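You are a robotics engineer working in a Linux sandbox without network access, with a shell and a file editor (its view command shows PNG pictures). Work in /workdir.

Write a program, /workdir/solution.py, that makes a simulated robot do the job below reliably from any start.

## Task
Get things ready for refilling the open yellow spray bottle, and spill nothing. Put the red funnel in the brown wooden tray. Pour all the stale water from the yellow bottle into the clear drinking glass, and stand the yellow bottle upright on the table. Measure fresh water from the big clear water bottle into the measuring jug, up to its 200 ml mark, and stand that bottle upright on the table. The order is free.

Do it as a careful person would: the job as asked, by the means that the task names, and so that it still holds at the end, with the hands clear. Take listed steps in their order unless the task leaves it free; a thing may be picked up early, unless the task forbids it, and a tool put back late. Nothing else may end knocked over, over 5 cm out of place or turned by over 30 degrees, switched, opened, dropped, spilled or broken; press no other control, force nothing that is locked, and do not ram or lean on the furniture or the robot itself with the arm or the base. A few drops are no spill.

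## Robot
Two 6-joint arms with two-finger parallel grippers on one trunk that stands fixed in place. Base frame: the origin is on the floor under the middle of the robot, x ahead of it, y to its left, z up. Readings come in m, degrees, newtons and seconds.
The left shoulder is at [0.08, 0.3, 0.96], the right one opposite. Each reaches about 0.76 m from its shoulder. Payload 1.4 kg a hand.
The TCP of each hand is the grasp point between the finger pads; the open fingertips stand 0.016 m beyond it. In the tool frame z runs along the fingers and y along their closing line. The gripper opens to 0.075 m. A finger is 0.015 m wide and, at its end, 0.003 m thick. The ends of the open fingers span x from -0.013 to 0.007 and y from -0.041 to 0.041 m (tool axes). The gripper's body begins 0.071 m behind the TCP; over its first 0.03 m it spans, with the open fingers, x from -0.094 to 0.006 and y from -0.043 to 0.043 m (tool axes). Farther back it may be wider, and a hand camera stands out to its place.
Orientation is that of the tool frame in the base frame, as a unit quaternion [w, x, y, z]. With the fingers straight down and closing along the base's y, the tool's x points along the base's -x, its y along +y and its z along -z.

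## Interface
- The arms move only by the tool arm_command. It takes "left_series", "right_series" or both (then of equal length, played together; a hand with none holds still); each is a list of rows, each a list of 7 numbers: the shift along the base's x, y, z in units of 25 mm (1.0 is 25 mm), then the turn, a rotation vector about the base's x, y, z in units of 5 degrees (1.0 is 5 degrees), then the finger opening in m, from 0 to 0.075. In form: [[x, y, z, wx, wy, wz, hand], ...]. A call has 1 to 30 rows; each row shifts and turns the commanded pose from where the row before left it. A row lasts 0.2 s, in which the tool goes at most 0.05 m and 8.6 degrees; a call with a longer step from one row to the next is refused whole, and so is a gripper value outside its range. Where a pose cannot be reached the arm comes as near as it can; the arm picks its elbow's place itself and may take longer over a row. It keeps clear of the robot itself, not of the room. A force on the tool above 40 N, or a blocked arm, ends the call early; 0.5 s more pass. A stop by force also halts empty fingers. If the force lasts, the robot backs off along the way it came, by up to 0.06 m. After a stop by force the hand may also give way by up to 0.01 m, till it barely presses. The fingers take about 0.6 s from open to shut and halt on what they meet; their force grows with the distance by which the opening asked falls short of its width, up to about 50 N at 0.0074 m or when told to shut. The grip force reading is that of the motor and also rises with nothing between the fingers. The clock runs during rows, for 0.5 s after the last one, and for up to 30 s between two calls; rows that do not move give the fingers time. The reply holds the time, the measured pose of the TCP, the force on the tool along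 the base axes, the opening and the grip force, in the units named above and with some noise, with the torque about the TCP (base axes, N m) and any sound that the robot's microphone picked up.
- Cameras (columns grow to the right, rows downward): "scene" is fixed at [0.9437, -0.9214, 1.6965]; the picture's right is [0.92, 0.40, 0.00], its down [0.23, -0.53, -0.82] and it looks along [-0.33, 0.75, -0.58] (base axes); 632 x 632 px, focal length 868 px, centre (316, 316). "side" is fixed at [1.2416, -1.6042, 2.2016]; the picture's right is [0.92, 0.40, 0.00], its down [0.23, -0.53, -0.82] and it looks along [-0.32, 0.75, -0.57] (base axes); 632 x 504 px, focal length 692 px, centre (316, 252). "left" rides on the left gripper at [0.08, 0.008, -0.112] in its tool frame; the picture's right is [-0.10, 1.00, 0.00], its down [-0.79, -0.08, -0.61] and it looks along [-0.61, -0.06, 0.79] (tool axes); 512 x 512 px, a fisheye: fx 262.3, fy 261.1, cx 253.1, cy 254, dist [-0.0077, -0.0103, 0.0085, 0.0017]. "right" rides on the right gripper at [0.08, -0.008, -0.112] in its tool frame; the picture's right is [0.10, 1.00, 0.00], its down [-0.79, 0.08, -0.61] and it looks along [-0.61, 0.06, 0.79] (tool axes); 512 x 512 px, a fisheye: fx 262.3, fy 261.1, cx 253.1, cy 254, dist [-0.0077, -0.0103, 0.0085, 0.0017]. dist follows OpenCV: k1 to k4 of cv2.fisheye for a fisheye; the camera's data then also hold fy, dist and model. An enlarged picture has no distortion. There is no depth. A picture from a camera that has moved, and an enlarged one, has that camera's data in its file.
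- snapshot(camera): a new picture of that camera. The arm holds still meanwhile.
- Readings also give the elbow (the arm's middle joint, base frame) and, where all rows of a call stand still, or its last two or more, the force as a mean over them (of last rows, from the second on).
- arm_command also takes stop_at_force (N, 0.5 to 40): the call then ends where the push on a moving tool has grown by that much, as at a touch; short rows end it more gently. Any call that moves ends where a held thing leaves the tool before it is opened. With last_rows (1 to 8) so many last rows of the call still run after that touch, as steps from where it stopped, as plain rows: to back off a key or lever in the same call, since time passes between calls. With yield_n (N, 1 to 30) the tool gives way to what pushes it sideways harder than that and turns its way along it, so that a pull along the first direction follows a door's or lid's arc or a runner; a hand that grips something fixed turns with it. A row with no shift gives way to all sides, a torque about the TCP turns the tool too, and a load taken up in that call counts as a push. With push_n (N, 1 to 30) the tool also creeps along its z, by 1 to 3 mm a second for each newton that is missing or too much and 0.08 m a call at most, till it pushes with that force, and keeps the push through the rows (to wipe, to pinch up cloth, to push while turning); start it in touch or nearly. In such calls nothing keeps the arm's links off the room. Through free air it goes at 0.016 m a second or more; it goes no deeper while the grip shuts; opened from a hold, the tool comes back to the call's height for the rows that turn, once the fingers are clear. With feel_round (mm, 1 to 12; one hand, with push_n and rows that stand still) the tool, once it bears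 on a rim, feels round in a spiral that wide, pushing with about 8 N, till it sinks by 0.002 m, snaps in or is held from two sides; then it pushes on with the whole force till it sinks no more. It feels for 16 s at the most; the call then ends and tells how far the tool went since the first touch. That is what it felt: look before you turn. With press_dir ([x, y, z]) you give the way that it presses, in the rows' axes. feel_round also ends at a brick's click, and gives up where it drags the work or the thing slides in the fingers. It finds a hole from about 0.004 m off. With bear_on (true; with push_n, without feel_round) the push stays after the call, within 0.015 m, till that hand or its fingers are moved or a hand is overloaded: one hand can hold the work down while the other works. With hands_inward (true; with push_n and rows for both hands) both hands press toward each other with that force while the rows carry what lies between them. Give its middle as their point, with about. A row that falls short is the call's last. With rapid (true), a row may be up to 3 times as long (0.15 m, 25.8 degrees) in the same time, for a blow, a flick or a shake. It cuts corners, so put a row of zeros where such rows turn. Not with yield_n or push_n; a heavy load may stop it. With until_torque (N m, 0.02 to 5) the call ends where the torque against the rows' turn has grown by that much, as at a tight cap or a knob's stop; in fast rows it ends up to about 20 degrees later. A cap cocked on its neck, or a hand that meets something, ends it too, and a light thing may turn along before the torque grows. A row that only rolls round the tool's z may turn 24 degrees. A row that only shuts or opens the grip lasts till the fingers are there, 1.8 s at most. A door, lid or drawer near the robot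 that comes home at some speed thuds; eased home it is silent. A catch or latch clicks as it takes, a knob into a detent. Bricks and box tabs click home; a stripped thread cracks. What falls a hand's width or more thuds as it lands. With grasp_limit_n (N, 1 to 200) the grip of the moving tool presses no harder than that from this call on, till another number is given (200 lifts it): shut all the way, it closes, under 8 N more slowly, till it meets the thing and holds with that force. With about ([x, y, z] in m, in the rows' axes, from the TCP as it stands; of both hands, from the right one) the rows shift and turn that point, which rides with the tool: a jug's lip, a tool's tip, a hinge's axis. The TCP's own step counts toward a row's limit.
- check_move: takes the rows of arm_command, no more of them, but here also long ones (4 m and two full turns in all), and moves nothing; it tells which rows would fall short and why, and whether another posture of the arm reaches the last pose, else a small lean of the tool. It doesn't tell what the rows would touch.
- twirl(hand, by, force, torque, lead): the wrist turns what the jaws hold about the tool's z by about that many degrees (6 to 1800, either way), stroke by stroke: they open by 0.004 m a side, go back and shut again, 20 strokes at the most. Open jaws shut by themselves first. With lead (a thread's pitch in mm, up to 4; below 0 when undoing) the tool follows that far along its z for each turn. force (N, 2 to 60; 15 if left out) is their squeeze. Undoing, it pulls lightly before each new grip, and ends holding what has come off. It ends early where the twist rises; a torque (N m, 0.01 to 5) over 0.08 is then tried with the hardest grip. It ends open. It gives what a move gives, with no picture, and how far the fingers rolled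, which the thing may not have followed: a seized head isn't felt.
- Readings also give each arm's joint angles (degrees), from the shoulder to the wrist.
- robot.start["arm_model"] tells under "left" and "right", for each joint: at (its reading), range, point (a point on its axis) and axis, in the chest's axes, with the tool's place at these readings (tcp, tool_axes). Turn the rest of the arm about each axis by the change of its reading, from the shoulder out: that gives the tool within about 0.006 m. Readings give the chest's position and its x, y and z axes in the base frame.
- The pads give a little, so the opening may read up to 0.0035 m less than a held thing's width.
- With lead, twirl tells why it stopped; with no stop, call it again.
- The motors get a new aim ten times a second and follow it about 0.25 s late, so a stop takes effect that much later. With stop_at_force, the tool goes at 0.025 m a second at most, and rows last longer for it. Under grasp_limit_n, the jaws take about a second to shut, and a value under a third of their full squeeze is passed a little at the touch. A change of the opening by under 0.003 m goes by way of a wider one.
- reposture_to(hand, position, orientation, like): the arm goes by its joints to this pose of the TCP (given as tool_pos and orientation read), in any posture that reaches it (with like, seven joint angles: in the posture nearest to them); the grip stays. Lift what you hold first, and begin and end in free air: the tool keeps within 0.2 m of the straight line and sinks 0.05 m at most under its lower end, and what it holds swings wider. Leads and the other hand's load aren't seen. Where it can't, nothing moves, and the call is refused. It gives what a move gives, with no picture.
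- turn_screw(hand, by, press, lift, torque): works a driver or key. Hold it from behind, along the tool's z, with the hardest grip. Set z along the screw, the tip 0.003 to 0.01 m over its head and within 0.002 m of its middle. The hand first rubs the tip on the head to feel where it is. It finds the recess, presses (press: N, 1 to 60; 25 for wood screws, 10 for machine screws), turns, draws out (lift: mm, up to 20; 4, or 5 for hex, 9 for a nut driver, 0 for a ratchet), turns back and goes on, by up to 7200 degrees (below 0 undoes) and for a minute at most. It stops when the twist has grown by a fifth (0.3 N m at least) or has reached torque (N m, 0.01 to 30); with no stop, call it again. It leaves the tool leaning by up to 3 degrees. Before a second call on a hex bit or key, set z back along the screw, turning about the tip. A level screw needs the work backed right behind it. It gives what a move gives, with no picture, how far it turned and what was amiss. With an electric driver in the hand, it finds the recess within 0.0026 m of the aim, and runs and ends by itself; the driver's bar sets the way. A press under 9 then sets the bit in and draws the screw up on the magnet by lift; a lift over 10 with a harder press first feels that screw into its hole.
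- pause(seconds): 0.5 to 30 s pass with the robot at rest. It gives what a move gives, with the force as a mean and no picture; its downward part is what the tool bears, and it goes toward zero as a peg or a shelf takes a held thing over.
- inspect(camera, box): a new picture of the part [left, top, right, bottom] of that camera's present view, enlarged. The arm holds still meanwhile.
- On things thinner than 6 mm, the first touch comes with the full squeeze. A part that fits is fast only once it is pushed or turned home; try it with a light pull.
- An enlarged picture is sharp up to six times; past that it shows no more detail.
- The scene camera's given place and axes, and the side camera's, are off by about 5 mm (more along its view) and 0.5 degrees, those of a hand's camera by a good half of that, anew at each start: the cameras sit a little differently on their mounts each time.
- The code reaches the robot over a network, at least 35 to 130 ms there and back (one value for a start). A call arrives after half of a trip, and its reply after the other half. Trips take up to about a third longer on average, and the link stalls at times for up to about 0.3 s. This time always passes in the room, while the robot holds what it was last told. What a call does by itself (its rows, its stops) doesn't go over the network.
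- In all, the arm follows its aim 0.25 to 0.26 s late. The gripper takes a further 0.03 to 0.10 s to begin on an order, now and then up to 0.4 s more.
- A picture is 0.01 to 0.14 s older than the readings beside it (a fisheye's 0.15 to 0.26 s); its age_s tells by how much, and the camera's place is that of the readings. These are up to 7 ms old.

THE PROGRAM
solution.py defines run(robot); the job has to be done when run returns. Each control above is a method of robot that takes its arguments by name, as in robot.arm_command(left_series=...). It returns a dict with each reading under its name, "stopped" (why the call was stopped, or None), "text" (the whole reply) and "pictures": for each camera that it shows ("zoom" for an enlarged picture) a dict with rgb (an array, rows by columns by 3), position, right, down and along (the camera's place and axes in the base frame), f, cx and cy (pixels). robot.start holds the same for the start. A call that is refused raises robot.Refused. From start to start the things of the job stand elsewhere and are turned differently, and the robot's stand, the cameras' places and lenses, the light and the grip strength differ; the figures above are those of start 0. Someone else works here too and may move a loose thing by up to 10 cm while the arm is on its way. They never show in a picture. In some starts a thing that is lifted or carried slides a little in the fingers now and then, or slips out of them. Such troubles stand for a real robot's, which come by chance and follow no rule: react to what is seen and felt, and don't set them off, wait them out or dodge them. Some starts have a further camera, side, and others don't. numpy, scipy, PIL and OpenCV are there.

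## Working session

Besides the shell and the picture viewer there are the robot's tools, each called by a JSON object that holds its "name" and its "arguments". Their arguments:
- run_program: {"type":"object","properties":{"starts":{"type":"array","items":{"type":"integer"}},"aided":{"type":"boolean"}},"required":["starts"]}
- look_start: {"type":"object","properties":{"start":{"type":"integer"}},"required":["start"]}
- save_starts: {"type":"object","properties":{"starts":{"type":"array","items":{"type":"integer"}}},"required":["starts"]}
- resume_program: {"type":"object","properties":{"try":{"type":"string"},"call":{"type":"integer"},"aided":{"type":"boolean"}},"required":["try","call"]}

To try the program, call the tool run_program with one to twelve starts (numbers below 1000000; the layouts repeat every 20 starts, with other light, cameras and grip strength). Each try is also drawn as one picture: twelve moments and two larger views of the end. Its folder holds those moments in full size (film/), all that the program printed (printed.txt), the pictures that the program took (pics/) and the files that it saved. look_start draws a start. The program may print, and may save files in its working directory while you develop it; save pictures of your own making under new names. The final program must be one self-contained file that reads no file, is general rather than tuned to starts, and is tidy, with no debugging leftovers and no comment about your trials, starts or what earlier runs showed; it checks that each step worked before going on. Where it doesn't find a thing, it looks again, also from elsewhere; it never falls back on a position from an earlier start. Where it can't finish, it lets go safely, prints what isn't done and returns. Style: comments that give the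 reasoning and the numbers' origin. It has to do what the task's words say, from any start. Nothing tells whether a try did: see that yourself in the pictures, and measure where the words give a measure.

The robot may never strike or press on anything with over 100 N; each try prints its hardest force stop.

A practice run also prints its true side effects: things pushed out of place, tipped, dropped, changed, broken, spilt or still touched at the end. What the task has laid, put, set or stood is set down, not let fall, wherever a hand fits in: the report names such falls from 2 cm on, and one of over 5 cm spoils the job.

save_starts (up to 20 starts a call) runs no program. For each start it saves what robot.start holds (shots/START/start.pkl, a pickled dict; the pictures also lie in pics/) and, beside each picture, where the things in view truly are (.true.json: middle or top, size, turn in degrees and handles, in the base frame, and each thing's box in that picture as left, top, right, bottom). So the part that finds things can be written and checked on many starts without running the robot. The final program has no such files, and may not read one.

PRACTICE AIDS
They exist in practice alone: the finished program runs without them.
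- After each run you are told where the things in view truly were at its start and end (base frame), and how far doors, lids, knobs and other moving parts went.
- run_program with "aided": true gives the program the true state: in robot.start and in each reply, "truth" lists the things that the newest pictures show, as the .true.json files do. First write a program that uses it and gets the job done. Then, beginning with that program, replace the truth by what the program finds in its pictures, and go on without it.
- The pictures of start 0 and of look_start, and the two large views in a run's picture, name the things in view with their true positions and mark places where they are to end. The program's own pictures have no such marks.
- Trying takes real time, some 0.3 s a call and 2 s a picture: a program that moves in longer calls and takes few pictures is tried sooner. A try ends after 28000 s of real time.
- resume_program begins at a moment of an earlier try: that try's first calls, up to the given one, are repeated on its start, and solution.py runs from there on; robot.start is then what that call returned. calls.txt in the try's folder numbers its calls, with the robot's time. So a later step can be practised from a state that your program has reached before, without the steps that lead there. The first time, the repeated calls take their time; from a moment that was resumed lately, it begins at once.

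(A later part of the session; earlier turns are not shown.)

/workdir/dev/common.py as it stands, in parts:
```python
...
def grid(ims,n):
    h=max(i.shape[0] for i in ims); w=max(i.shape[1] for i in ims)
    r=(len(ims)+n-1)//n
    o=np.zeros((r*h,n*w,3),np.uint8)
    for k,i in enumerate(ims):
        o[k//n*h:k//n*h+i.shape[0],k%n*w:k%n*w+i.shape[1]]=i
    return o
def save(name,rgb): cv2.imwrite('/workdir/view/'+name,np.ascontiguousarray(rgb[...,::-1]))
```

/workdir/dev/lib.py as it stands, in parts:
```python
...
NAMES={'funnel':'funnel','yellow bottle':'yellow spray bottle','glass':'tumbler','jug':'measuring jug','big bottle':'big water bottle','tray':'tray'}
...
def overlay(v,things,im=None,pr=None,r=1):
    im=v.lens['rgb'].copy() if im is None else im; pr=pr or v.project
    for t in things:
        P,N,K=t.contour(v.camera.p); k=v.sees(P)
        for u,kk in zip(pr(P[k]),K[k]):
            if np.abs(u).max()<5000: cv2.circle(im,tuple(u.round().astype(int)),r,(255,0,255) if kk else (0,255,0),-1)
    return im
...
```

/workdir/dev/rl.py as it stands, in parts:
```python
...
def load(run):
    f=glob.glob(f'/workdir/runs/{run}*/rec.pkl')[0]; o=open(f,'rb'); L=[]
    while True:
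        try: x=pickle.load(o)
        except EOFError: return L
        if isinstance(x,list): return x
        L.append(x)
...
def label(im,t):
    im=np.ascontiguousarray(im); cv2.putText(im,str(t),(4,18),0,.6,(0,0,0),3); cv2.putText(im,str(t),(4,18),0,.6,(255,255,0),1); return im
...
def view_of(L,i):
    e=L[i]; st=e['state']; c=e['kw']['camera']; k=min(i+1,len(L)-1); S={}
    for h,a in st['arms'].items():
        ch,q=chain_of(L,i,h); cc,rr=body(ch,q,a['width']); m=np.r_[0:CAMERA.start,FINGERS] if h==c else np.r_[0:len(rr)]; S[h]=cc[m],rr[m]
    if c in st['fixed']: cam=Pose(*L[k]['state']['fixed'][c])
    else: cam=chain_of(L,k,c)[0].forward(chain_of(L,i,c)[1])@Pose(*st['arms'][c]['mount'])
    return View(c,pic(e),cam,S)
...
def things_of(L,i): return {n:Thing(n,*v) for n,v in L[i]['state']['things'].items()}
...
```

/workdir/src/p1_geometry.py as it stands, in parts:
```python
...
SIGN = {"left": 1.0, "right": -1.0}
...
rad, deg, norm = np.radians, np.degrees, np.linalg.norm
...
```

```bash
cd /workdir; sed -n '10,32p' runs/011_start0/log.txt | cut -c1-180; echo; awk '$1>=255 && $1<=312' runs/011_start6/log.txt | cut -c1-180; cd dev; cat > mv1.py <<'E'
from rl import *
for f in sorted(glob.glob('/workdir/runs/011*/rec.pkl')):
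    run=f.split('/')[3]; L=load(run); last={}; o=[]
    for i,e in enumerate(L):
        for t in e['reply'].get('truth',[]):
            c=np.array(t.get('centre',t.get('top'))); n=t['name']
            held=any(a['load'] and NAMES[a['load'][0]]==n for k in L[last[n][1]:i+2] if k['state'] for a in k['state']['arms'].values()) if n in last else 0
            if n in last and not held and norm(c-last[n][0])>.004: o.append((i,n,round(1000*norm(c-last[n][0]))))
            last[n]=c,i
    print(run,o)
E
python mv1.py
```

```text
12 12s    err {'fun': [0, -1, 0], 'yel': [2, -2, 0], 'big': [-1, -2, 0], 'jug': [0, -2, 0], 'gla': [0, -1, 0], 'tra': [-1, -5, 0]} 
12 12s == take funnel wall 31
12 12s    way l 3 goal [-60  64  55  25 -44 -36] gap 18
14 21s      hand l ok blur 5>3 [-3.1 -2.3 -5.6] d 2.2 0.1 f0.75/0.8 y0.47/1.0 b0.76/1.0 j0.54/1.0 g0.75/0.6 t0.63/1.0
17 24s      hand l ok blur 4>2 [-3.4 -2.2 -5.7] d 3.6 0.2 f0.73/0.2 y0.31/0.2 b0.78/1.0 j0.63/1.0 g0.76/0.2 t0.55/1.0
20 26s      hand l ok blur 4>2 [-3.5 -2.3 -5.9] d 3.0 0.1 b0.75/1.0 j0.66/1.0 t0.58/0.8
24 28s      hand l ok blur 4>1 [-3.5 -2.8 -6.2] d 2.9 0.3 f0.86/0.6 b0.76/0.8 j0.51/1.0 g0.96/0.4 t0.61/0.9
25 28s      hand r ok blur 4>3 [ 1.4 -0.5 -0. ] d 0.6 0.0 f0.78/1.0 y0.62/0.9 b0.82/1.0 j0.66/0.8 g0.83/1.0 t0.54/0.8
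27 31s      hand l ok blur 3>1 [-3.5 -3.  -6.2] d 2.1 0.1 f0.90/1.0 b0.59/0.7 j0.33/1.0 g0.57/1.0 t0.29/0.8
30 32s      hand l ok blur 1>1 [-3.6 -3.1 -6.2] d 0.5 0.1 f0.90/1.0 b0.51/0.6 j0.33/0.9 g0.46/1.0 t0.35/0.8
32 33s      hand l ok blur 2>1 [-3.7 -3.1 -6.3] d 3.0 0.3 f0.87/1.0 b0.55/0.6 j0.30/1.0 g0.50/1.0 t0.31/0.8
36 37s      hand l ok blur 2>1 [-3.6 -3.1 -6.3] d 1.5 0.1 f0.91/1.0 b0.61/0.5 j0.32/0.9 g0.43/0.7 t0.29/0.8
41 42s      hand l ok blur 3>1 [-3.5 -3.1 -6.4] d 1.3 0.1 f0.91/1.0 b0.56/0.4 j0.29/0.9 g0.37/0.5 t0.38/0.7
48 50s !! reach a pose is out of the left arm's reach
48 50s == clear_hands  wall 79
48 50s == put l fun wall 79
48 50s    way l 4 goal [-16  62  53  17 -30 -17] gap 48
51 54s      hand l ok blur 6>1 [-3.9 -3.1 -6.1] d 4.2 0.3 b0.73/0.8 j0.80/0.7 t0.59/0.6
52 54s      hand r ok blur 3>2 [ 1.4 -0.5  0. ] d 0.7 0.1 y0.52/1.0 b0.80/1.0 j0.68/0.9 g0.81/1.0 t0.54/0.8
58 63s      hand l ok blur 5>2 [-3.6 -3.3 -6.1] d 3.2 0.3 t0.78/0.5
62 65s      hand l ok blur 3>2 [-3.6 -3.2 -6.1] d 0.8 0.1 t0.74/0.4
63 65s      hand r ok blur 2>2 [ 1.5 -0.4  0. ] d 0.6 0.0 y0.59/1.0 b0.81/1.0 j0.68/1.0 g0.81/1.0 t0.59/0.8
64 65s      load 0.72 d [-4.8  0.2 -2.9] tilt 0.7 > 1.2 w 0.0142

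255 250s    taken left 0.0614
257 250s      hand l NO blur 4>4 [-3.9  0.2 -1.4] d 0.0 0.0 
258 250s      hand r ok blur 1>1 [-1.6 -4.5  2.7] d 1.1 0.1 j0.58/0.5 g0.72/0.8 t0.65/0.8 f0.72/0.9
259 250s      load 0.52 d [-1.7 -3.8 -0.2] tilt 1.8 > 2.7 w 0.0614
259 250s == pour l big wall 435
259 250s    way l 4 goal [-37  21 126 -45  -8 -57] gap 58
266 258s      hand l ok blur 5>1 [-3.6 -0.1 -1. ] d 0.8 0.5 j0.53/0.8 t0.49/1.0 f0.43/1.0
267 258s      hand r ok blur 1>1 [-1.5 -4.5  2.7] d 0.4 0.1 j0.41/0.8 g0.70/0.8 t0.54/0.9 f0.64/1.0 y0.78/0.4
268 258s      load 0.65 d [ 1.3  1.9 -6.1] tilt 51.9 > 50.7 w 0.0614
268 258s    way r 2 goal [  4  46  43  76 -42 -17] gap 71
271 260s      hand l ok blur 1>1 [-3.4 -0.2 -1. ] d 0.3 0.1 j0.53/0.8 t0.48/1.0 f0.44/1.0
272 260s      hand r ok blur 2>2 [-1.5 -4.4  2.9] d 2.7 0.6 j0.43/0.7 g0.72/0.9 t0.60/0.9 f0.68/1.0
275 262s      hand l ok blur 1>1 [-3.3 -0.3 -0.9] d 0.2 0.1 j0.53/0.8 t0.50/1.0 f0.42/1.0
276 262s      hand r ok blur 3>2 [-1.7 -4.5  2.9] d 1.9 0.2 j0.53/0.8 g0.78/0.7 t0.56/1.0 f0.76/1.0
279 264s      hand l ok blur 1>1 [-3.3 -0.3 -0.9] d 0.1 0.0 j0.54/0.8 t0.51/1.0 f0.39/1.0
280 264s      hand r ok blur 3>2 [-2.  -4.8  2.6] d 2.8 0.2 j0.50/0.8 g0.76/0.6 t0.55/1.0 f0.78/1.0
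287 273s      hand l ok blur 3>1 [-3.3  0.2 -0.8] d 0.8 0.3 j0.86/0.5 t0.49/0.5 y0.58/0.4
288 273s      hand r ok blur 3>2 [-2.5 -5.2  2.3] d 4.0 0.3 j0.46/0.9 g0.30/0.7 t0.62/0.9 f0.74/1.0 y0.15/0.8
288 273s      search gla 3 old 0.36/0.7 new 0.21 [ 76. -33.   0.]
288 273s !! review the glass is gone from its place
291 278s    way r 2 goal [-12 -36  98  67  -5 -45] gap 74
294 283s      hand l ok blur 3>1 [-3.3  0.1 -0.5] d 0.8 0.3 j0.59/0.8 t0.51/1.0 f0.30/1.0
295 283s      hand r ok blur 3>2 [-2.5 -5.3  2.4] d 2.4 0.5 j0.36/0.7 g0.67/0.8 t0.58/0.9 f0.72/1.0 y0.75/0.2
295 283s      search gla 3 old 0.68/0.8 new 0.70 [-223.  169.    0.]
295 283s == pour l big wall 514
295 283s    way l 2 goal [-37  20 126 -43  -6 -59] gap 64
298 286s      hand l ok blur 1>1 [-3.4  0.2 -0.4] d 2.0 0.2 j0.57/0.7 t0.42/1.0 f0.26/1.0 y0.88/0.2
299 286s      hand r ok blur 2>2 [-2.4 -5.3  2.4] d 0.8 0.1 j0.41/0.6 g0.72/0.8 t0.63/0.9 f0.70/1.0 y0.78/0.2
300 286s      load 0.66 d [-0.3  2.5 -0.3] tilt 53.2 > 54.1 w 0.0614
300 286s    way r 2 goal [-11 -35  97  67  -5 -44] gap 74
307 295s      hand l ok blur 3>1 [-3.4  0.4 -0.4] d 2.1 0.4 j0.88/0.4 t0.57/0.5 y0.88/0.5
308 295s      hand r ok blur 2>2 [-2.4 -5.3  2.6] d 0.9 0.3 j0.27/0.7 g0.73/0.8 t0.49/0.8 f0.56/1.0
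309 295s      load 0.63 d [0.3 0.3 2.8] tilt 83.0 > 83.5 w 0.0614
011_start0 [(16, 'spray head', 494), (40, 'paper towel', 16), (40, 'paper towel', 16), (41, 'paper towel', 14), (41, 'paper towel', 16), (41, 'paper towel', 16), (42, 'paper towel', 14), (42, 'paper towel', 16), (42, 'paper towel', 16), (43, 'paper towel', 14), (43, 'paper towel', 16), (43, 'paper towel', 16), (44, 'paper towel', 14), (44, 'paper towel', 16), (44, 'paper towel', 16), (45, 'paper towel', 14), (45, 'paper towel', 16), (45, 'paper towel', 16), (46, 'paper towel', 14), (46, 'paper towel', 16), (46, 'paper towel', 16), (47, 'paper towel', 14), (47, 'paper towel', 16), (47, 'paper towel', 16), (48, 'paper towel', 14), (48, 'paper towel', 16), (66, 'paper towel', 18), (115, 'spray head', 494), (116, 'spray head', 494), (117, 'spray head', 494), (117, 'spray head', 494), (118, 'spray head', 494), (118, 'spray head', 494), (119, 'spray head', 494), (119, 'spray head', 494), (120, 'spray head', 494), (120, 'spray head', 494), (121, 'spray head', 494), (121, 'spray head', 494), (199, 'spray head', 494), (199, 'spray head', 494), (200, 'spray head', 494), (200, 'spray head', 494), (211, 'paper towel', 17), (211, 'paper towel', 16), (211, 'paper towel', 17), (211, 'paper towel', 14), (212, 'paper towel', 13), (212, 'paper towel', 17), (212, 'paper towel', 16), (212, 'paper towel', 17), (212, 'paper towel', 14), (213, 'paper towel', 13), (213, 'paper towel', 17), (213, 'paper towel', 16), (213, 'paper towel', 17), (213, 'paper towel', 14), (214, 'paper towel', 13), (214, 'paper towel', 17), (214, 'paper towel', 17), (214, 'paper towel', 12), (215, 'paper towel', 13), (215, 'paper towel', 17), (215, 'paper towel', 17), (215, 'paper towel', 12), (216, 'paper towel', 17), (216, 'paper towel', 17), (216, 'paper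 towel', 18), (216, 'paper towel', 17), (216, 'paper towel', 12), (217, 'paper towel', 17), (217, 'paper towel', 17), (217, 'paper towel', 18), (217, 'paper towel', 17), (217, 'paper towel', 12), (218, 'paper towel', 17), (218, 'paper towel', 17), (218, 'paper towel', 18), (218, 'paper towel', 17), (218, 'paper towel', 12), (219, 'paper towel', 17), (219, 'paper towel', 17), (219, 'paper towel', 18), (219, 'paper towel', 17), (219, 'paper towel', 12), (220, 'paper towel', 17), (220, 'paper towel', 17), (220, 'paper towel', 18), (220, 'paper towel', 17), (220, 'paper towel', 12), (221, 'paper towel', 17), (221, 'paper towel', 17), (221, 'paper towel', 18), (221, 'paper towel', 17), (221, 'paper towel', 12), (222, 'paper towel', 17), (222, 'paper towel', 17), (222, 'paper towel', 18), (222, 'paper towel', 17), (222, 'paper towel', 12), (223, 'paper towel', 17), (223, 'paper towel', 17), (223, 'paper towel', 18), (223, 'paper towel', 17), (223, 'paper towel', 12), (224, 'paper towel', 17), (224, 'paper towel', 17), (224, 'paper towel', 18), (224, 'paper towel', 17), (224, 'paper towel', 12), (225, 'paper towel', 17), (225, 'paper towel', 18), (225, 'paper towel', 12), (226, 'paper towel', 17), (226, 'paper towel', 18), (226, 'paper towel', 12), (227, 'paper towel', 17), (227, 'paper towel', 18), (227, 'paper towel', 12), (228, 'paper towel', 17), (228, 'paper towel', 18), (228, 'paper towel', 12), (229, 'paper towel', 17), (229, 'paper towel', 18), (229, 'paper towel', 12), (230, 'paper towel', 17), (230, 'paper towel', 18), (230, 'paper towel', 12), (231, 'paper towel', 17), (231, 'paper towel', 18), (231, 'paper towel', 12), (232, 'paper towel', 17), (232, 'paper towel', 18), (232, 'paper towel', 12), (233, 'paper towel', 17), (233, 'paper towel', 18), (233, 'paper towel',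 12), (234, 'paper towel', 17), (234, 'paper towel', 18), (234, 'paper towel', 12), (235, 'paper towel', 17), (235, 'paper towel', 18), (235, 'paper towel', 12), (236, 'paper towel', 17), (236, 'paper towel', 18), (236, 'paper towel', 12), (237, 'paper towel', 17), (237, 'paper towel', 18), (237, 'paper towel', 12), (238, 'paper towel', 17), (238, 'paper towel', 18), (238, 'paper towel', 12), (239, 'paper towel', 17), (239, 'paper towel', 17), (239, 'paper towel', 18), (239, 'paper towel', 17), (239, 'paper towel', 12), (240, 'paper towel', 17), (240, 'paper towel', 17), (240, 'paper towel', 18), (240, 'paper towel', 17), (240, 'paper towel', 12), (241, 'paper towel', 17), (241, 'paper towel', 17), (241, 'paper towel', 18), (241, 'paper towel', 17), (241, 'paper towel', 12), (242, 'paper towel', 13), (242, 'paper towel', 16), (242, 'paper towel', 16), (243, 'paper towel', 14), (243, 'paper towel', 16), (243, 'paper towel', 16), (244, 'paper towel', 14), (244, 'paper towel', 16), (244, 'paper towel', 16), (245, 'paper towel', 14), (245, 'paper towel', 16), (245, 'paper towel', 16), (246, 'paper towel', 14), (246, 'paper towel', 16), (246, 'paper towel', 16), (247, 'paper towel', 14), (247, 'paper towel', 16), (247, 'paper towel', 16), (248, 'paper towel', 14), (248, 'paper towel', 16), (248, 'paper towel', 14), (249, 'paper towel', 13), (249, 'paper towel', 16), (249, 'paper towel', 14), (250, 'paper towel', 13), (250, 'paper towel', 16), (250, 'paper towel', 14), (251, 'paper towel', 13), (251, 'paper towel', 16), (251, 'paper towel', 14), (252, 'paper towel', 13), (252, 'paper towel', 16), (252, 'paper towel', 14), (253, 'paper towel', 13), (253, 'paper towel', 16), (253, 'paper towel', 14), (254, 'paper towel', 13), (254, 'paper towel', 16), (254, 'paper towel', 14), (255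, 'paper towel', 13), (255, 'paper towel', 16), (255, 'paper towel', 14), (256, 'paper towel', 13), (256, 'paper towel', 16), (256, 'paper towel', 14), (257, 'paper towel', 13), (257, 'paper towel', 16), (257, 'paper towel', 14), (258, 'paper towel', 13), (258, 'paper towel', 16), (258, 'paper towel', 14), (259, 'paper towel', 13), (259, 'paper towel', 16), (259, 'paper towel', 14), (260, 'paper towel', 13), (260, 'paper towel', 16), (260, 'paper towel', 14), (261, 'paper towel', 13), (261, 'paper towel', 16), (261, 'paper towel', 14), (262, 'paper towel', 13), (262, 'paper towel', 16), (262, 'paper towel', 14), (263, 'paper towel', 13), (263, 'paper towel', 16), (263, 'paper towel', 14), (264, 'paper towel', 13), (264, 'paper towel', 16), (264, 'paper towel', 14), (265, 'paper towel', 13), (265, 'paper towel', 16), (265, 'paper towel', 14), (266, 'paper towel', 13), (266, 'paper towel', 16), (266, 'paper towel', 14), (267, 'paper towel', 13), (267, 'paper towel', 16), (267, 'paper towel', 14), (268, 'paper towel', 13), (268, 'paper towel', 16), (268, 'paper towel', 14), (269, 'paper towel', 13), (269, 'paper towel', 16), (269, 'paper towel', 14), (270, 'paper towel', 13), (270, 'paper towel', 16), (270, 'paper towel', 14), (271, 'paper towel', 13), (271, 'paper towel', 16), (271, 'paper towel', 14), (272, 'paper towel', 13), (272, 'paper towel', 16), (272, 'paper towel', 14), (273, 'paper towel', 13), (273, 'paper towel', 16), (273, 'paper towel', 14), (274, 'paper towel', 13), (274, 'paper towel', 16), (274, 'paper towel', 14), (275, 'paper towel', 13), (275, 'paper towel', 16), (275, 'paper towel', 14), (276, 'paper towel', 13), (276, 'paper towel', 16), (276, 'paper towel', 14), (277, 'paper towel', 13), (277, 'paper towel', 16), (277, 'paper towel', 14), (278, 'paper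 towel', 13), (278, 'paper towel', 16), (278, 'paper towel', 14), (279, 'paper towel', 13), (279, 'paper towel', 16), (279, 'paper towel', 14), (280, 'paper towel', 13), (280, 'paper towel', 16), (280, 'paper towel', 14), (281, 'paper towel', 13), (281, 'paper towel', 16), (281, 'paper towel', 14), (282, 'paper towel', 13), (282, 'paper towel', 16), (282, 'paper towel', 14), (283, 'paper towel', 13), (283, 'paper towel', 16), (283, 'paper towel', 14), (284, 'paper towel', 13), (284, 'paper towel', 16), (284, 'paper towel', 14), (285, 'paper towel', 13), (285, 'paper towel', 16), (285, 'paper towel', 14), (286, 'paper towel', 13), (286, 'paper towel', 16), (286, 'paper towel', 14), (287, 'paper towel', 13), (287, 'paper towel', 16), (287, 'paper towel', 14), (288, 'paper towel', 13), (288, 'paper towel', 16), (288, 'paper towel', 14), (289, 'paper towel', 13), (289, 'paper towel', 16), (289, 'paper towel', 14), (290, 'paper towel', 13), (290, 'paper towel', 16), (290, 'paper towel', 14), (291, 'paper towel', 13), (291, 'paper towel', 16), (291, 'paper towel', 14), (292, 'paper towel', 13), (292, 'paper towel', 16), (292, 'paper towel', 14), (293, 'paper towel', 13), (293, 'paper towel', 16), (293, 'paper towel', 14), (294, 'paper towel', 13), (294, 'paper towel', 16), (294, 'paper towel', 14), (295, 'paper towel', 13), (295, 'paper towel', 16), (295, 'paper towel', 14), (296, 'paper towel', 13), (296, 'paper towel', 16), (296, 'paper towel', 14), (297, 'paper towel', 13), (297, 'paper towel', 16), (297, 'paper towel', 14), (298, 'paper towel', 13), (298, 'paper towel', 16), (298, 'paper towel', 14), (299, 'paper towel', 13), (299, 'paper towel', 16), (299, 'paper towel', 14), (300, 'paper towel', 13), (300, 'paper towel', 16), (300, 'paper towel', 14), (301, 'paper towel',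 13), (301, 'paper towel', 16), (301, 'paper towel', 14), (302, 'paper towel', 13), (302, 'paper towel', 16), (302, 'paper towel', 14), (303, 'paper towel', 13), (303, 'paper towel', 16), (303, 'paper towel', 14), (304, 'paper towel', 13), (304, 'paper towel', 16), (304, 'paper towel', 14), (305, 'paper towel', 13), (305, 'paper towel', 16), (305, 'paper towel', 14), (306, 'paper towel', 13), (306, 'paper towel', 16), (306, 'paper towel', 14), (307, 'paper towel', 13), (307, 'paper towel', 16), (307, 'paper towel', 14), (308, 'paper towel', 13), (308, 'paper towel', 16), (308, 'paper towel', 14), (309, 'paper towel', 13), (309, 'paper towel', 16), (309, 'paper towel', 14), (310, 'paper towel', 13), (310, 'paper towel', 16), (310, 'paper towel', 14), (311, 'paper towel', 13), (311, 'paper towel', 16), (311, 'paper towel', 14), (312, 'paper towel', 13), (312, 'paper towel', 16), (312, 'paper towel', 14), (313, 'paper towel', 13), (313, 'paper towel', 16), (313, 'paper towel', 14), (314, 'paper towel', 13), (314, 'paper towel', 16), (314, 'paper towel', 14), (315, 'paper towel', 13), (315, 'paper towel', 16), (315, 'paper towel', 14), (316, 'paper towel', 13), (316, 'paper towel', 16), (316, 'paper towel', 14), (317, 'paper towel', 13), (317, 'paper towel', 16), (317, 'paper towel', 14), (318, 'paper towel', 13), (318, 'paper towel', 16), (318, 'paper towel', 14), (319, 'paper towel', 13), (319, 'paper towel', 16), (319, 'paper towel', 14), (320, 'paper towel', 13), (320, 'paper towel', 16), (320, 'paper towel', 14), (321, 'paper towel', 13), (321, 'paper towel', 16), (321, 'paper towel', 14), (322, 'paper towel', 13), (322, 'paper towel', 16), (322, 'paper towel', 14), (323, 'paper towel', 13), (323, 'paper towel', 16), (323, 'paper towel', 14), (324, 'paper towel', 13), (324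, 'paper towel', 16), (324, 'paper towel', 14), (325, 'paper towel', 13), (325, 'paper towel', 16), (325, 'paper towel', 14), (326, 'paper towel', 13), (326, 'paper towel', 16), (326, 'paper towel', 14), (327, 'paper towel', 13), (327, 'paper towel', 16), (327, 'paper towel', 14), (328, 'paper towel', 13), (328, 'paper towel', 16), (328, 'paper towel', 14), (329, 'paper towel', 13), (329, 'paper towel', 16), (329, 'paper towel', 14), (330, 'paper towel', 13), (330, 'paper towel', 16), (330, 'paper towel', 14), (331, 'paper towel', 13), (331, 'paper towel', 16), (331, 'paper towel', 14), (332, 'paper towel', 13), (332, 'paper towel', 16), (332, 'paper towel', 14), (333, 'paper towel', 13), (333, 'paper towel', 16), (333, 'paper towel', 14), (334, 'paper towel', 13), (334, 'paper towel', 16), (334, 'paper towel', 14), (335, 'paper towel', 13), (335, 'paper towel', 16), (335, 'paper towel', 14), (336, 'paper towel', 17), (336, 'paper towel', 18), (336, 'paper towel', 12), (337, 'paper towel', 17), (337, 'paper towel', 18), (337, 'paper towel', 12), (338, 'paper towel', 17), (338, 'paper towel', 18), (338, 'paper towel', 12), (339, 'paper towel', 17), (339, 'paper towel', 18), (339, 'paper towel', 12), (340, 'paper towel', 17), (340, 'paper towel', 18), (340, 'paper towel', 12), (341, 'paper towel', 17), (341, 'paper towel', 18), (341, 'paper towel', 12), (342, 'paper towel', 17), (342, 'paper towel', 18), (342, 'paper towel', 12), (343, 'paper towel', 17), (343, 'paper towel', 18), (343, 'paper towel', 12), (344, 'paper towel', 17), (344, 'paper towel', 18), (344, 'paper towel', 12), (345, 'paper towel', 17), (345, 'paper towel', 18), (345, 'paper towel', 12), (346, 'paper towel', 17), (346, 'paper towel', 18), (346, 'paper towel', 12), (347, 'paper towel', 17), (347, 'paper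 towel', 18), (347, 'paper towel', 12), (348, 'paper towel', 17), (348, 'paper towel', 18), (348, 'paper towel', 12), (349, 'paper towel', 17), (349, 'paper towel', 18), (349, 'paper towel', 12), (350, 'paper towel', 17), (350, 'paper towel', 18), (350, 'paper towel', 12), (351, 'paper towel', 17), (351, 'paper towel', 18), (351, 'paper towel', 12), (352, 'paper towel', 17), (352, 'paper towel', 18), (352, 'paper towel', 12), (353, 'paper towel', 17), (353, 'paper towel', 18), (353, 'paper towel', 12), (354, 'paper towel', 17), (354, 'paper towel', 18), (354, 'paper towel', 12), (355, 'paper towel', 17), (355, 'paper towel', 18), (355, 'paper towel', 12), (356, 'paper towel', 17), (356, 'paper towel', 18), (356, 'paper towel', 12), (357, 'paper towel', 17), (357, 'paper towel', 18), (357, 'paper towel', 12), (358, 'paper towel', 17), (358, 'paper towel', 18), (358, 'paper towel', 12), (359, 'paper towel', 17), (359, 'paper towel', 17), (359, 'paper towel', 18), (359, 'paper towel', 17), (359, 'paper towel', 12), (360, 'paper towel', 17), (360, 'paper towel', 17), (360, 'paper towel', 18), (360, 'paper towel', 17), (360, 'paper towel', 12), (361, 'paper towel', 17), (361, 'paper towel', 17), (361, 'paper towel', 18), (361, 'paper towel', 17), (361, 'paper towel', 12), (362, 'paper towel', 17), (362, 'paper towel', 17), (362, 'paper towel', 18), (362, 'paper towel', 17), (362, 'paper towel', 12), (363, 'paper towel', 17), (363, 'paper towel', 17), (363, 'paper towel', 18), (363, 'paper towel', 17), (363, 'paper towel', 12), (364, 'paper towel', 17), (364, 'paper towel', 17), (364, 'paper towel', 18), (364, 'paper towel', 17), (364, 'paper towel', 12), (365, 'paper towel', 17), (365, 'paper towel', 17), (365, 'paper towel', 18), (365, 'paper towel', 17), (365, 'paper towel',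 12), (366, 'paper towel', 17), (366, 'paper towel', 17), (366, 'paper towel', 18), (366, 'paper towel', 17), (366, 'paper towel', 12), (367, 'paper towel', 17), (367, 'paper towel', 17), (367, 'paper towel', 18), (367, 'paper towel', 17), (367, 'paper towel', 12), (368, 'paper towel', 17), (368, 'paper towel', 18), (368, 'paper towel', 12), (369, 'paper towel', 17), (369, 'paper towel', 18), (369, 'paper towel', 12), (370, 'paper towel', 17), (370, 'paper towel', 18), (371, 'paper towel', 16), (371, 'paper towel', 18)]
< truncated lines 59-62 >
... 'paper towel', 12), (401, 'paper towel', 16), (401, 'paper towel', 17), (401, 'paper towel', 18), (401, 'paper towel', 17), (401, 'paper towel', 12), (402, 'paper towel', 16), (402, 'paper towel', 18), (402, 'paper towel', 12), (403, 'paper towel', 16), (403, 'paper towel', 18), (403, 'paper towel', 12), (404, 'paper towel', 16), (404, 'paper towel', 18), (404, 'paper towel', 12), (405, 'paper towel', 16), (405, 'paper towel', 18), (405, 'paper towel', 12), (406, 'paper towel', 16), (406, 'paper towel', 18), (406, 'paper towel', 12), (407, 'paper towel', 16), (407, 'paper towel', 18), (407, 'paper towel', 12), (408, 'paper towel', 16), (408, 'paper towel', 18), (408, 'paper towel', 12), (409, 'paper towel', 16), (409, 'paper towel', 18), (409, 'paper towel', 12), (410, 'paper towel', 16), (410, 'paper towel', 18), (410, 'paper towel', 12), (411, 'paper towel', 16), (411, 'paper towel', 18), (411, 'paper towel', 12), (412, 'paper towel', 16), (412, 'paper towel', 18), (412, 'paper towel', 12), (413, 'paper towel', 16), (413, 'paper towel', 18), (413, 'paper towel', 12), (414, 'paper towel', 16), (414, 'paper towel', 18), (414, 'paper towel', 12), (415, 'paper towel', 16), (415, 'paper towel', 18), (415, 'paper towel', 12), (416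, 'paper towel', 16), (416, 'paper towel', 18), (416, 'paper towel', 12), (417, 'paper towel', 16), (417, 'paper towel', 18), (417, 'paper towel', 12), (418, 'paper towel', 16), (418, 'paper towel', 18), (418, 'paper towel', 12), (419, 'big water bottle', 12), (419, 'paper towel', 16), (419, 'paper towel', 18), (419, 'paper towel', 12), (420, 'paper towel', 16), (420, 'paper towel', 18), (420, 'paper towel', 12), (421, 'paper towel', 16), (421, 'paper towel', 18), (421, 'paper towel', 12), (422, 'paper towel', 16), (422, 'paper towel', 18), (422, 'paper towel', 12), (423, 'paper towel', 16), (423, 'paper towel', 18), (423, 'paper towel', 12), (424, 'paper towel', 16), (424, 'paper towel', 18), (424, 'paper towel', 12), (425, 'big water bottle', 14), (425, 'paper towel', 16), (425, 'paper towel', 18), (425, 'paper towel', 12), (426, 'big water bottle', 11), (426, 'paper towel', 16), (426, 'paper towel', 18), (426, 'paper towel', 12), (427, 'paper towel', 16), (427, 'paper towel', 18), (427, 'paper towel', 12), (428, 'paper towel', 14), (428, 'paper towel', 17), (428, 'paper towel', 17), (428, 'paper towel', 12)]
011_start8 [(0, 'paper towel', 18), (0, 'paper towel', 12), (1, 'paper towel', 16), (1, 'paper towel', 18), (1, 'paper towel', 12), (40, 'paper towel', 14), (54, 'paper towel', 15), (54, 'paper towel', 16), (55, 'paper towel', 15), (55, 'paper towel', 15), (55, 'paper towel', 16), (68, 'paper towel', 15), (101, 'spray head', 494), (112, 'spray head', 494), (113, 'spray head', 494), (113, 'spray head', 494), (114, 'spray head', 494), (114, 'spray head', 494), (115, 'spray head', 494), (115, 'spray head', 494), (204, 'spray head', 494), (204, 'spray head', 494), (205, 'spray head', 494), (205, 'spray head', 494), (206, 'spray head', 494), (206, 'spray head', 494), (207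, 'spray head', 494), (213, 'spray head', 494), (213, 'spray head', 494), (214, 'spray head', 494), (214, 'spray head', 494), (215, 'spray head', 494), (219, 'paper towel', 15), (219, 'paper towel', 14), (220, 'paper towel', 14), (220, 'paper towel', 15), (220, 'paper towel', 14), (221, 'paper towel', 14), (221, 'paper towel', 15), (221, 'paper towel', 14), (222, 'paper towel', 14), (222, 'paper towel', 15), (222, 'paper towel', 14), (223, 'paper towel', 14), (223, 'paper towel', 15), (223, 'paper towel', 14), (224, 'paper towel', 14), (224, 'paper towel', 15), (224, 'paper towel', 14), (225, 'paper towel', 14), (225, 'paper towel', 15), (225, 'paper towel', 14), (226, 'paper towel', 14), (226, 'paper towel', 15), (226, 'paper towel', 14), (227, 'paper towel', 14), (227, 'paper towel', 15), (227, 'paper towel', 14), (228, 'paper towel', 14), (228, 'paper towel', 15), (228, 'paper towel', 14), (229, 'paper towel', 14), (229, 'paper towel', 15), (229, 'paper towel', 14), (230, 'paper towel', 14), (230, 'paper towel', 15), (230, 'paper towel', 14), (231, 'paper towel', 14), (231, 'paper towel', 15), (231, 'paper towel', 14), (232, 'paper towel', 14), (232, 'paper towel', 15), (232, 'paper towel', 14), (233, 'paper towel', 14), (233, 'paper towel', 15), (233, 'paper towel', 14), (234, 'paper towel', 14), (234, 'paper towel', 15), (234, 'paper towel', 14), (235, 'paper towel', 14), (235, 'paper towel', 15), (235, 'paper towel', 14), (236, 'paper towel', 14), (236, 'paper towel', 15), (236, 'paper towel', 14), (237, 'paper towel', 14), (237, 'paper towel', 15), (237, 'paper towel', 14), (238, 'paper towel', 14), (238, 'paper towel', 15), (238, 'paper towel', 14), (239, 'paper towel', 14), (239, 'paper towel', 15), (239, 'paper towel', 14), (240, 'paper towel', 14), (240, 'paper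 towel', 15), (240, 'paper towel', 14), (241, 'paper towel', 14), (241, 'paper towel', 15), (241, 'paper towel', 14), (242, 'paper towel', 14), (242, 'paper towel', 15), (242, 'paper towel', 14), (243, 'paper towel', 14), (243, 'paper towel', 15), (243, 'paper towel', 14), (244, 'paper towel', 14), (244, 'paper towel', 15), (244, 'paper towel', 14), (245, 'paper towel', 14), (245, 'paper towel', 15), (245, 'paper towel', 14), (246, 'paper towel', 14), (246, 'paper towel', 15), (246, 'paper towel', 14), (247, 'paper towel', 14), (247, 'paper towel', 15), (247, 'paper towel', 14), (248, 'paper towel', 14), (248, 'paper towel', 15), (248, 'paper towel', 14), (249, 'paper towel', 14), (249, 'paper towel', 15), (249, 'paper towel', 14), (250, 'paper towel', 14), (250, 'paper towel', 15), (250, 'paper towel', 14), (251, 'paper towel', 14), (251, 'paper towel', 15), (251, 'paper towel', 14), (252, 'paper towel', 14), (252, 'paper towel', 15), (252, 'paper towel', 14), (253, 'paper towel', 14), (253, 'paper towel', 15), (253, 'paper towel', 16), (254, 'paper towel', 15), (254, 'paper towel', 15), (254, 'paper towel', 16), (255, 'paper towel', 15), (255, 'paper towel', 15), (255, 'paper towel', 16), (256, 'paper towel', 15), (256, 'paper towel', 15), (256, 'paper towel', 16), (257, 'paper towel', 15), (257, 'paper towel', 15), (257, 'paper towel', 16), (258, 'paper towel', 15), (258, 'paper towel', 15), (258, 'paper towel', 16), (259, 'paper towel', 15), (259, 'paper towel', 15), (259, 'paper towel', 16), (416, 'paper towel', 15), (416, 'paper towel', 15), (416, 'paper towel', 16), (417, 'paper towel', 15), (417, 'paper towel', 15), (417, 'paper towel', 16), (418, 'paper towel', 15), (418, 'paper towel', 15), (418, 'paper towel', 16), (419, 'paper towel', 15), (419, 'paper towel',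 15), (419, 'paper towel', 16), (420, 'paper towel', 15), (420, 'paper towel', 15), (420, 'paper towel', 14), (421, 'paper towel', 14), (421, 'paper towel', 15), (421, 'paper towel', 14), (422, 'paper towel', 16), (422, 'paper towel', 17), (422, 'paper towel', 12), (423, 'paper towel', 16), (423, 'paper towel', 17), (423, 'paper towel', 12), (424, 'paper towel', 16), (424, 'paper towel', 18), (424, 'paper towel', 17), (424, 'paper towel', 15), (424, 'paper towel', 12), (425, 'paper towel', 16), (425, 'paper towel', 18), (425, 'paper towel', 17), (425, 'paper towel', 15), (425, 'paper towel', 12), (426, 'paper towel', 16), (426, 'paper towel', 18), (426, 'paper towel', 17), (426, 'paper towel', 15), (426, 'paper towel', 12), (427, 'paper towel', 16), (427, 'paper towel', 18), (427, 'paper towel', 17), (427, 'paper towel', 15), (427, 'paper towel', 12), (428, 'paper towel', 16), (428, 'paper towel', 18), (428, 'paper towel', 17), (428, 'paper towel', 15), (428, 'paper towel', 12), (429, 'paper towel', 16), (429, 'paper towel', 18), (429, 'paper towel', 17), (429, 'paper towel', 15), (429, 'paper towel', 12), (430, 'paper towel', 16), (430, 'paper towel', 18), (430, 'paper towel', 17), (430, 'paper towel', 15), (430, 'paper towel', 12), (431, 'paper towel', 14), (431, 'paper towel', 18), (431, 'paper towel', 15), (431, 'paper towel', 12), (432, 'paper towel', 14), (432, 'paper towel', 18), (432, 'paper towel', 15), (432, 'paper towel', 12), (433, 'paper towel', 14), (433, 'paper towel', 18), (433, 'paper towel', 15), (433, 'paper towel', 12), (434, 'paper towel', 14), (434, 'paper towel', 18), (434, 'paper towel', 17), (434, 'paper towel', 15), (434, 'paper towel', 14), (435, 'paper towel', 14), (435, 'paper towel', 17), (435, 'paper towel', 14), (436, 'paper towel', 14), (436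, 'paper towel', 15), (436, 'paper towel', 14), (437, 'paper towel', 14), (437, 'paper towel', 15), (437, 'paper towel', 14), (438, 'paper towel', 14), (438, 'paper towel', 15), (438, 'paper towel', 14), (439, 'paper towel', 14), (439, 'paper towel', 15), (439, 'paper towel', 14), (440, 'paper towel', 14), (440, 'paper towel', 15), (440, 'paper towel', 14), (441, 'paper towel', 14), (441, 'paper towel', 15), (441, 'paper towel', 14), (442, 'paper towel', 14), (442, 'paper towel', 15), (442, 'paper towel', 14), (443, 'paper towel', 14), (443, 'paper towel', 15), (443, 'paper towel', 14), (444, 'paper towel', 14), (444, 'paper towel', 18), (444, 'paper towel', 15), (444, 'paper towel', 12), (445, 'paper towel', 14), (445, 'paper towel', 18), (445, 'paper towel', 15), (445, 'paper towel', 12), (446, 'paper towel', 14), (446, 'paper towel', 18), (446, 'paper towel', 15), (446, 'paper towel', 12), (447, 'paper towel', 14), (447, 'paper towel', 18), (447, 'paper towel', 15), (447, 'paper towel', 12), (448, 'paper towel', 14), (448, 'paper towel', 15), (448, 'paper towel', 14), (449, 'paper towel', 14), (449, 'paper towel', 15), (449, 'paper towel', 14), (450, 'paper towel', 14), (450, 'paper towel', 15), (450, 'paper towel', 14), (451, 'paper towel', 14), (451, 'paper towel', 15), (451, 'paper towel', 14), (452, 'paper towel', 14), (452, 'paper towel', 15), (452, 'paper towel', 14), (453, 'paper towel', 14), (453, 'paper towel', 15), (453, 'paper towel', 14), (454, 'paper towel', 14), (454, 'paper towel', 15), (454, 'paper towel', 14), (455, 'paper towel', 14), (455, 'paper towel', 15), (455, 'paper towel', 14), (456, 'paper towel', 14), (456, 'paper towel', 15), (456, 'paper towel', 14), (457, 'paper towel', 14), (457, 'paper towel', 15), (457, 'paper towel', 14), (458, 'paper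 towel', 14), (458, 'paper towel', 15), (458, 'paper towel', 14), (459, 'paper towel', 14), (459, 'paper towel', 15), (459, 'paper towel', 16), (460, 'paper towel', 15), (460, 'paper towel', 15), (460, 'paper towel', 16), (461, 'paper towel', 15), (461, 'paper towel', 15), (461, 'paper towel', 16)]
```

```bash
cd /workdir/dev; export OMP_NUM_THREADS=1; sed -i "s/c=np.array(t.get('centre',t.get('top'))); n=t\['name'\]/c=np.array(t.get('centre',t.get('top'))); n=t['name']\n            if n not in NAMES.values(): continue/" mv1.py; python mv1.py | cut -c1-300; cat > v6.py <<'E'
from rl import *
L=load('011_start6')
ims=[]
for i in (286,287,288):
    v=view_of(L,i); T=things_of(L,i); im=overlay(v,T.values())
    if v.name in SIGN: im=im[::-1,::-1]
    ims.append(label(cv2.resize(im,(600,600)),'%d %s'%(i,v.name)))
save('a.png',grid(ims,3))
E
python v6.py
```

```text
011_start0 []
011_start3 []
011_start4 []
011_start6 []
011_start7 [(287, 'big water bottle', 15), (291, 'big water bottle', 16), (292, 'big water bottle', 14), (293, 'big water bottle', 12), (294, 'big water bottle', 12), (295, 'big water bottle', 11), (298, 'big water bottle', 20), (302, 'big water bottle', 34), (358, 'big water bottle', 11), (364, 'bi
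011_start8 []
```

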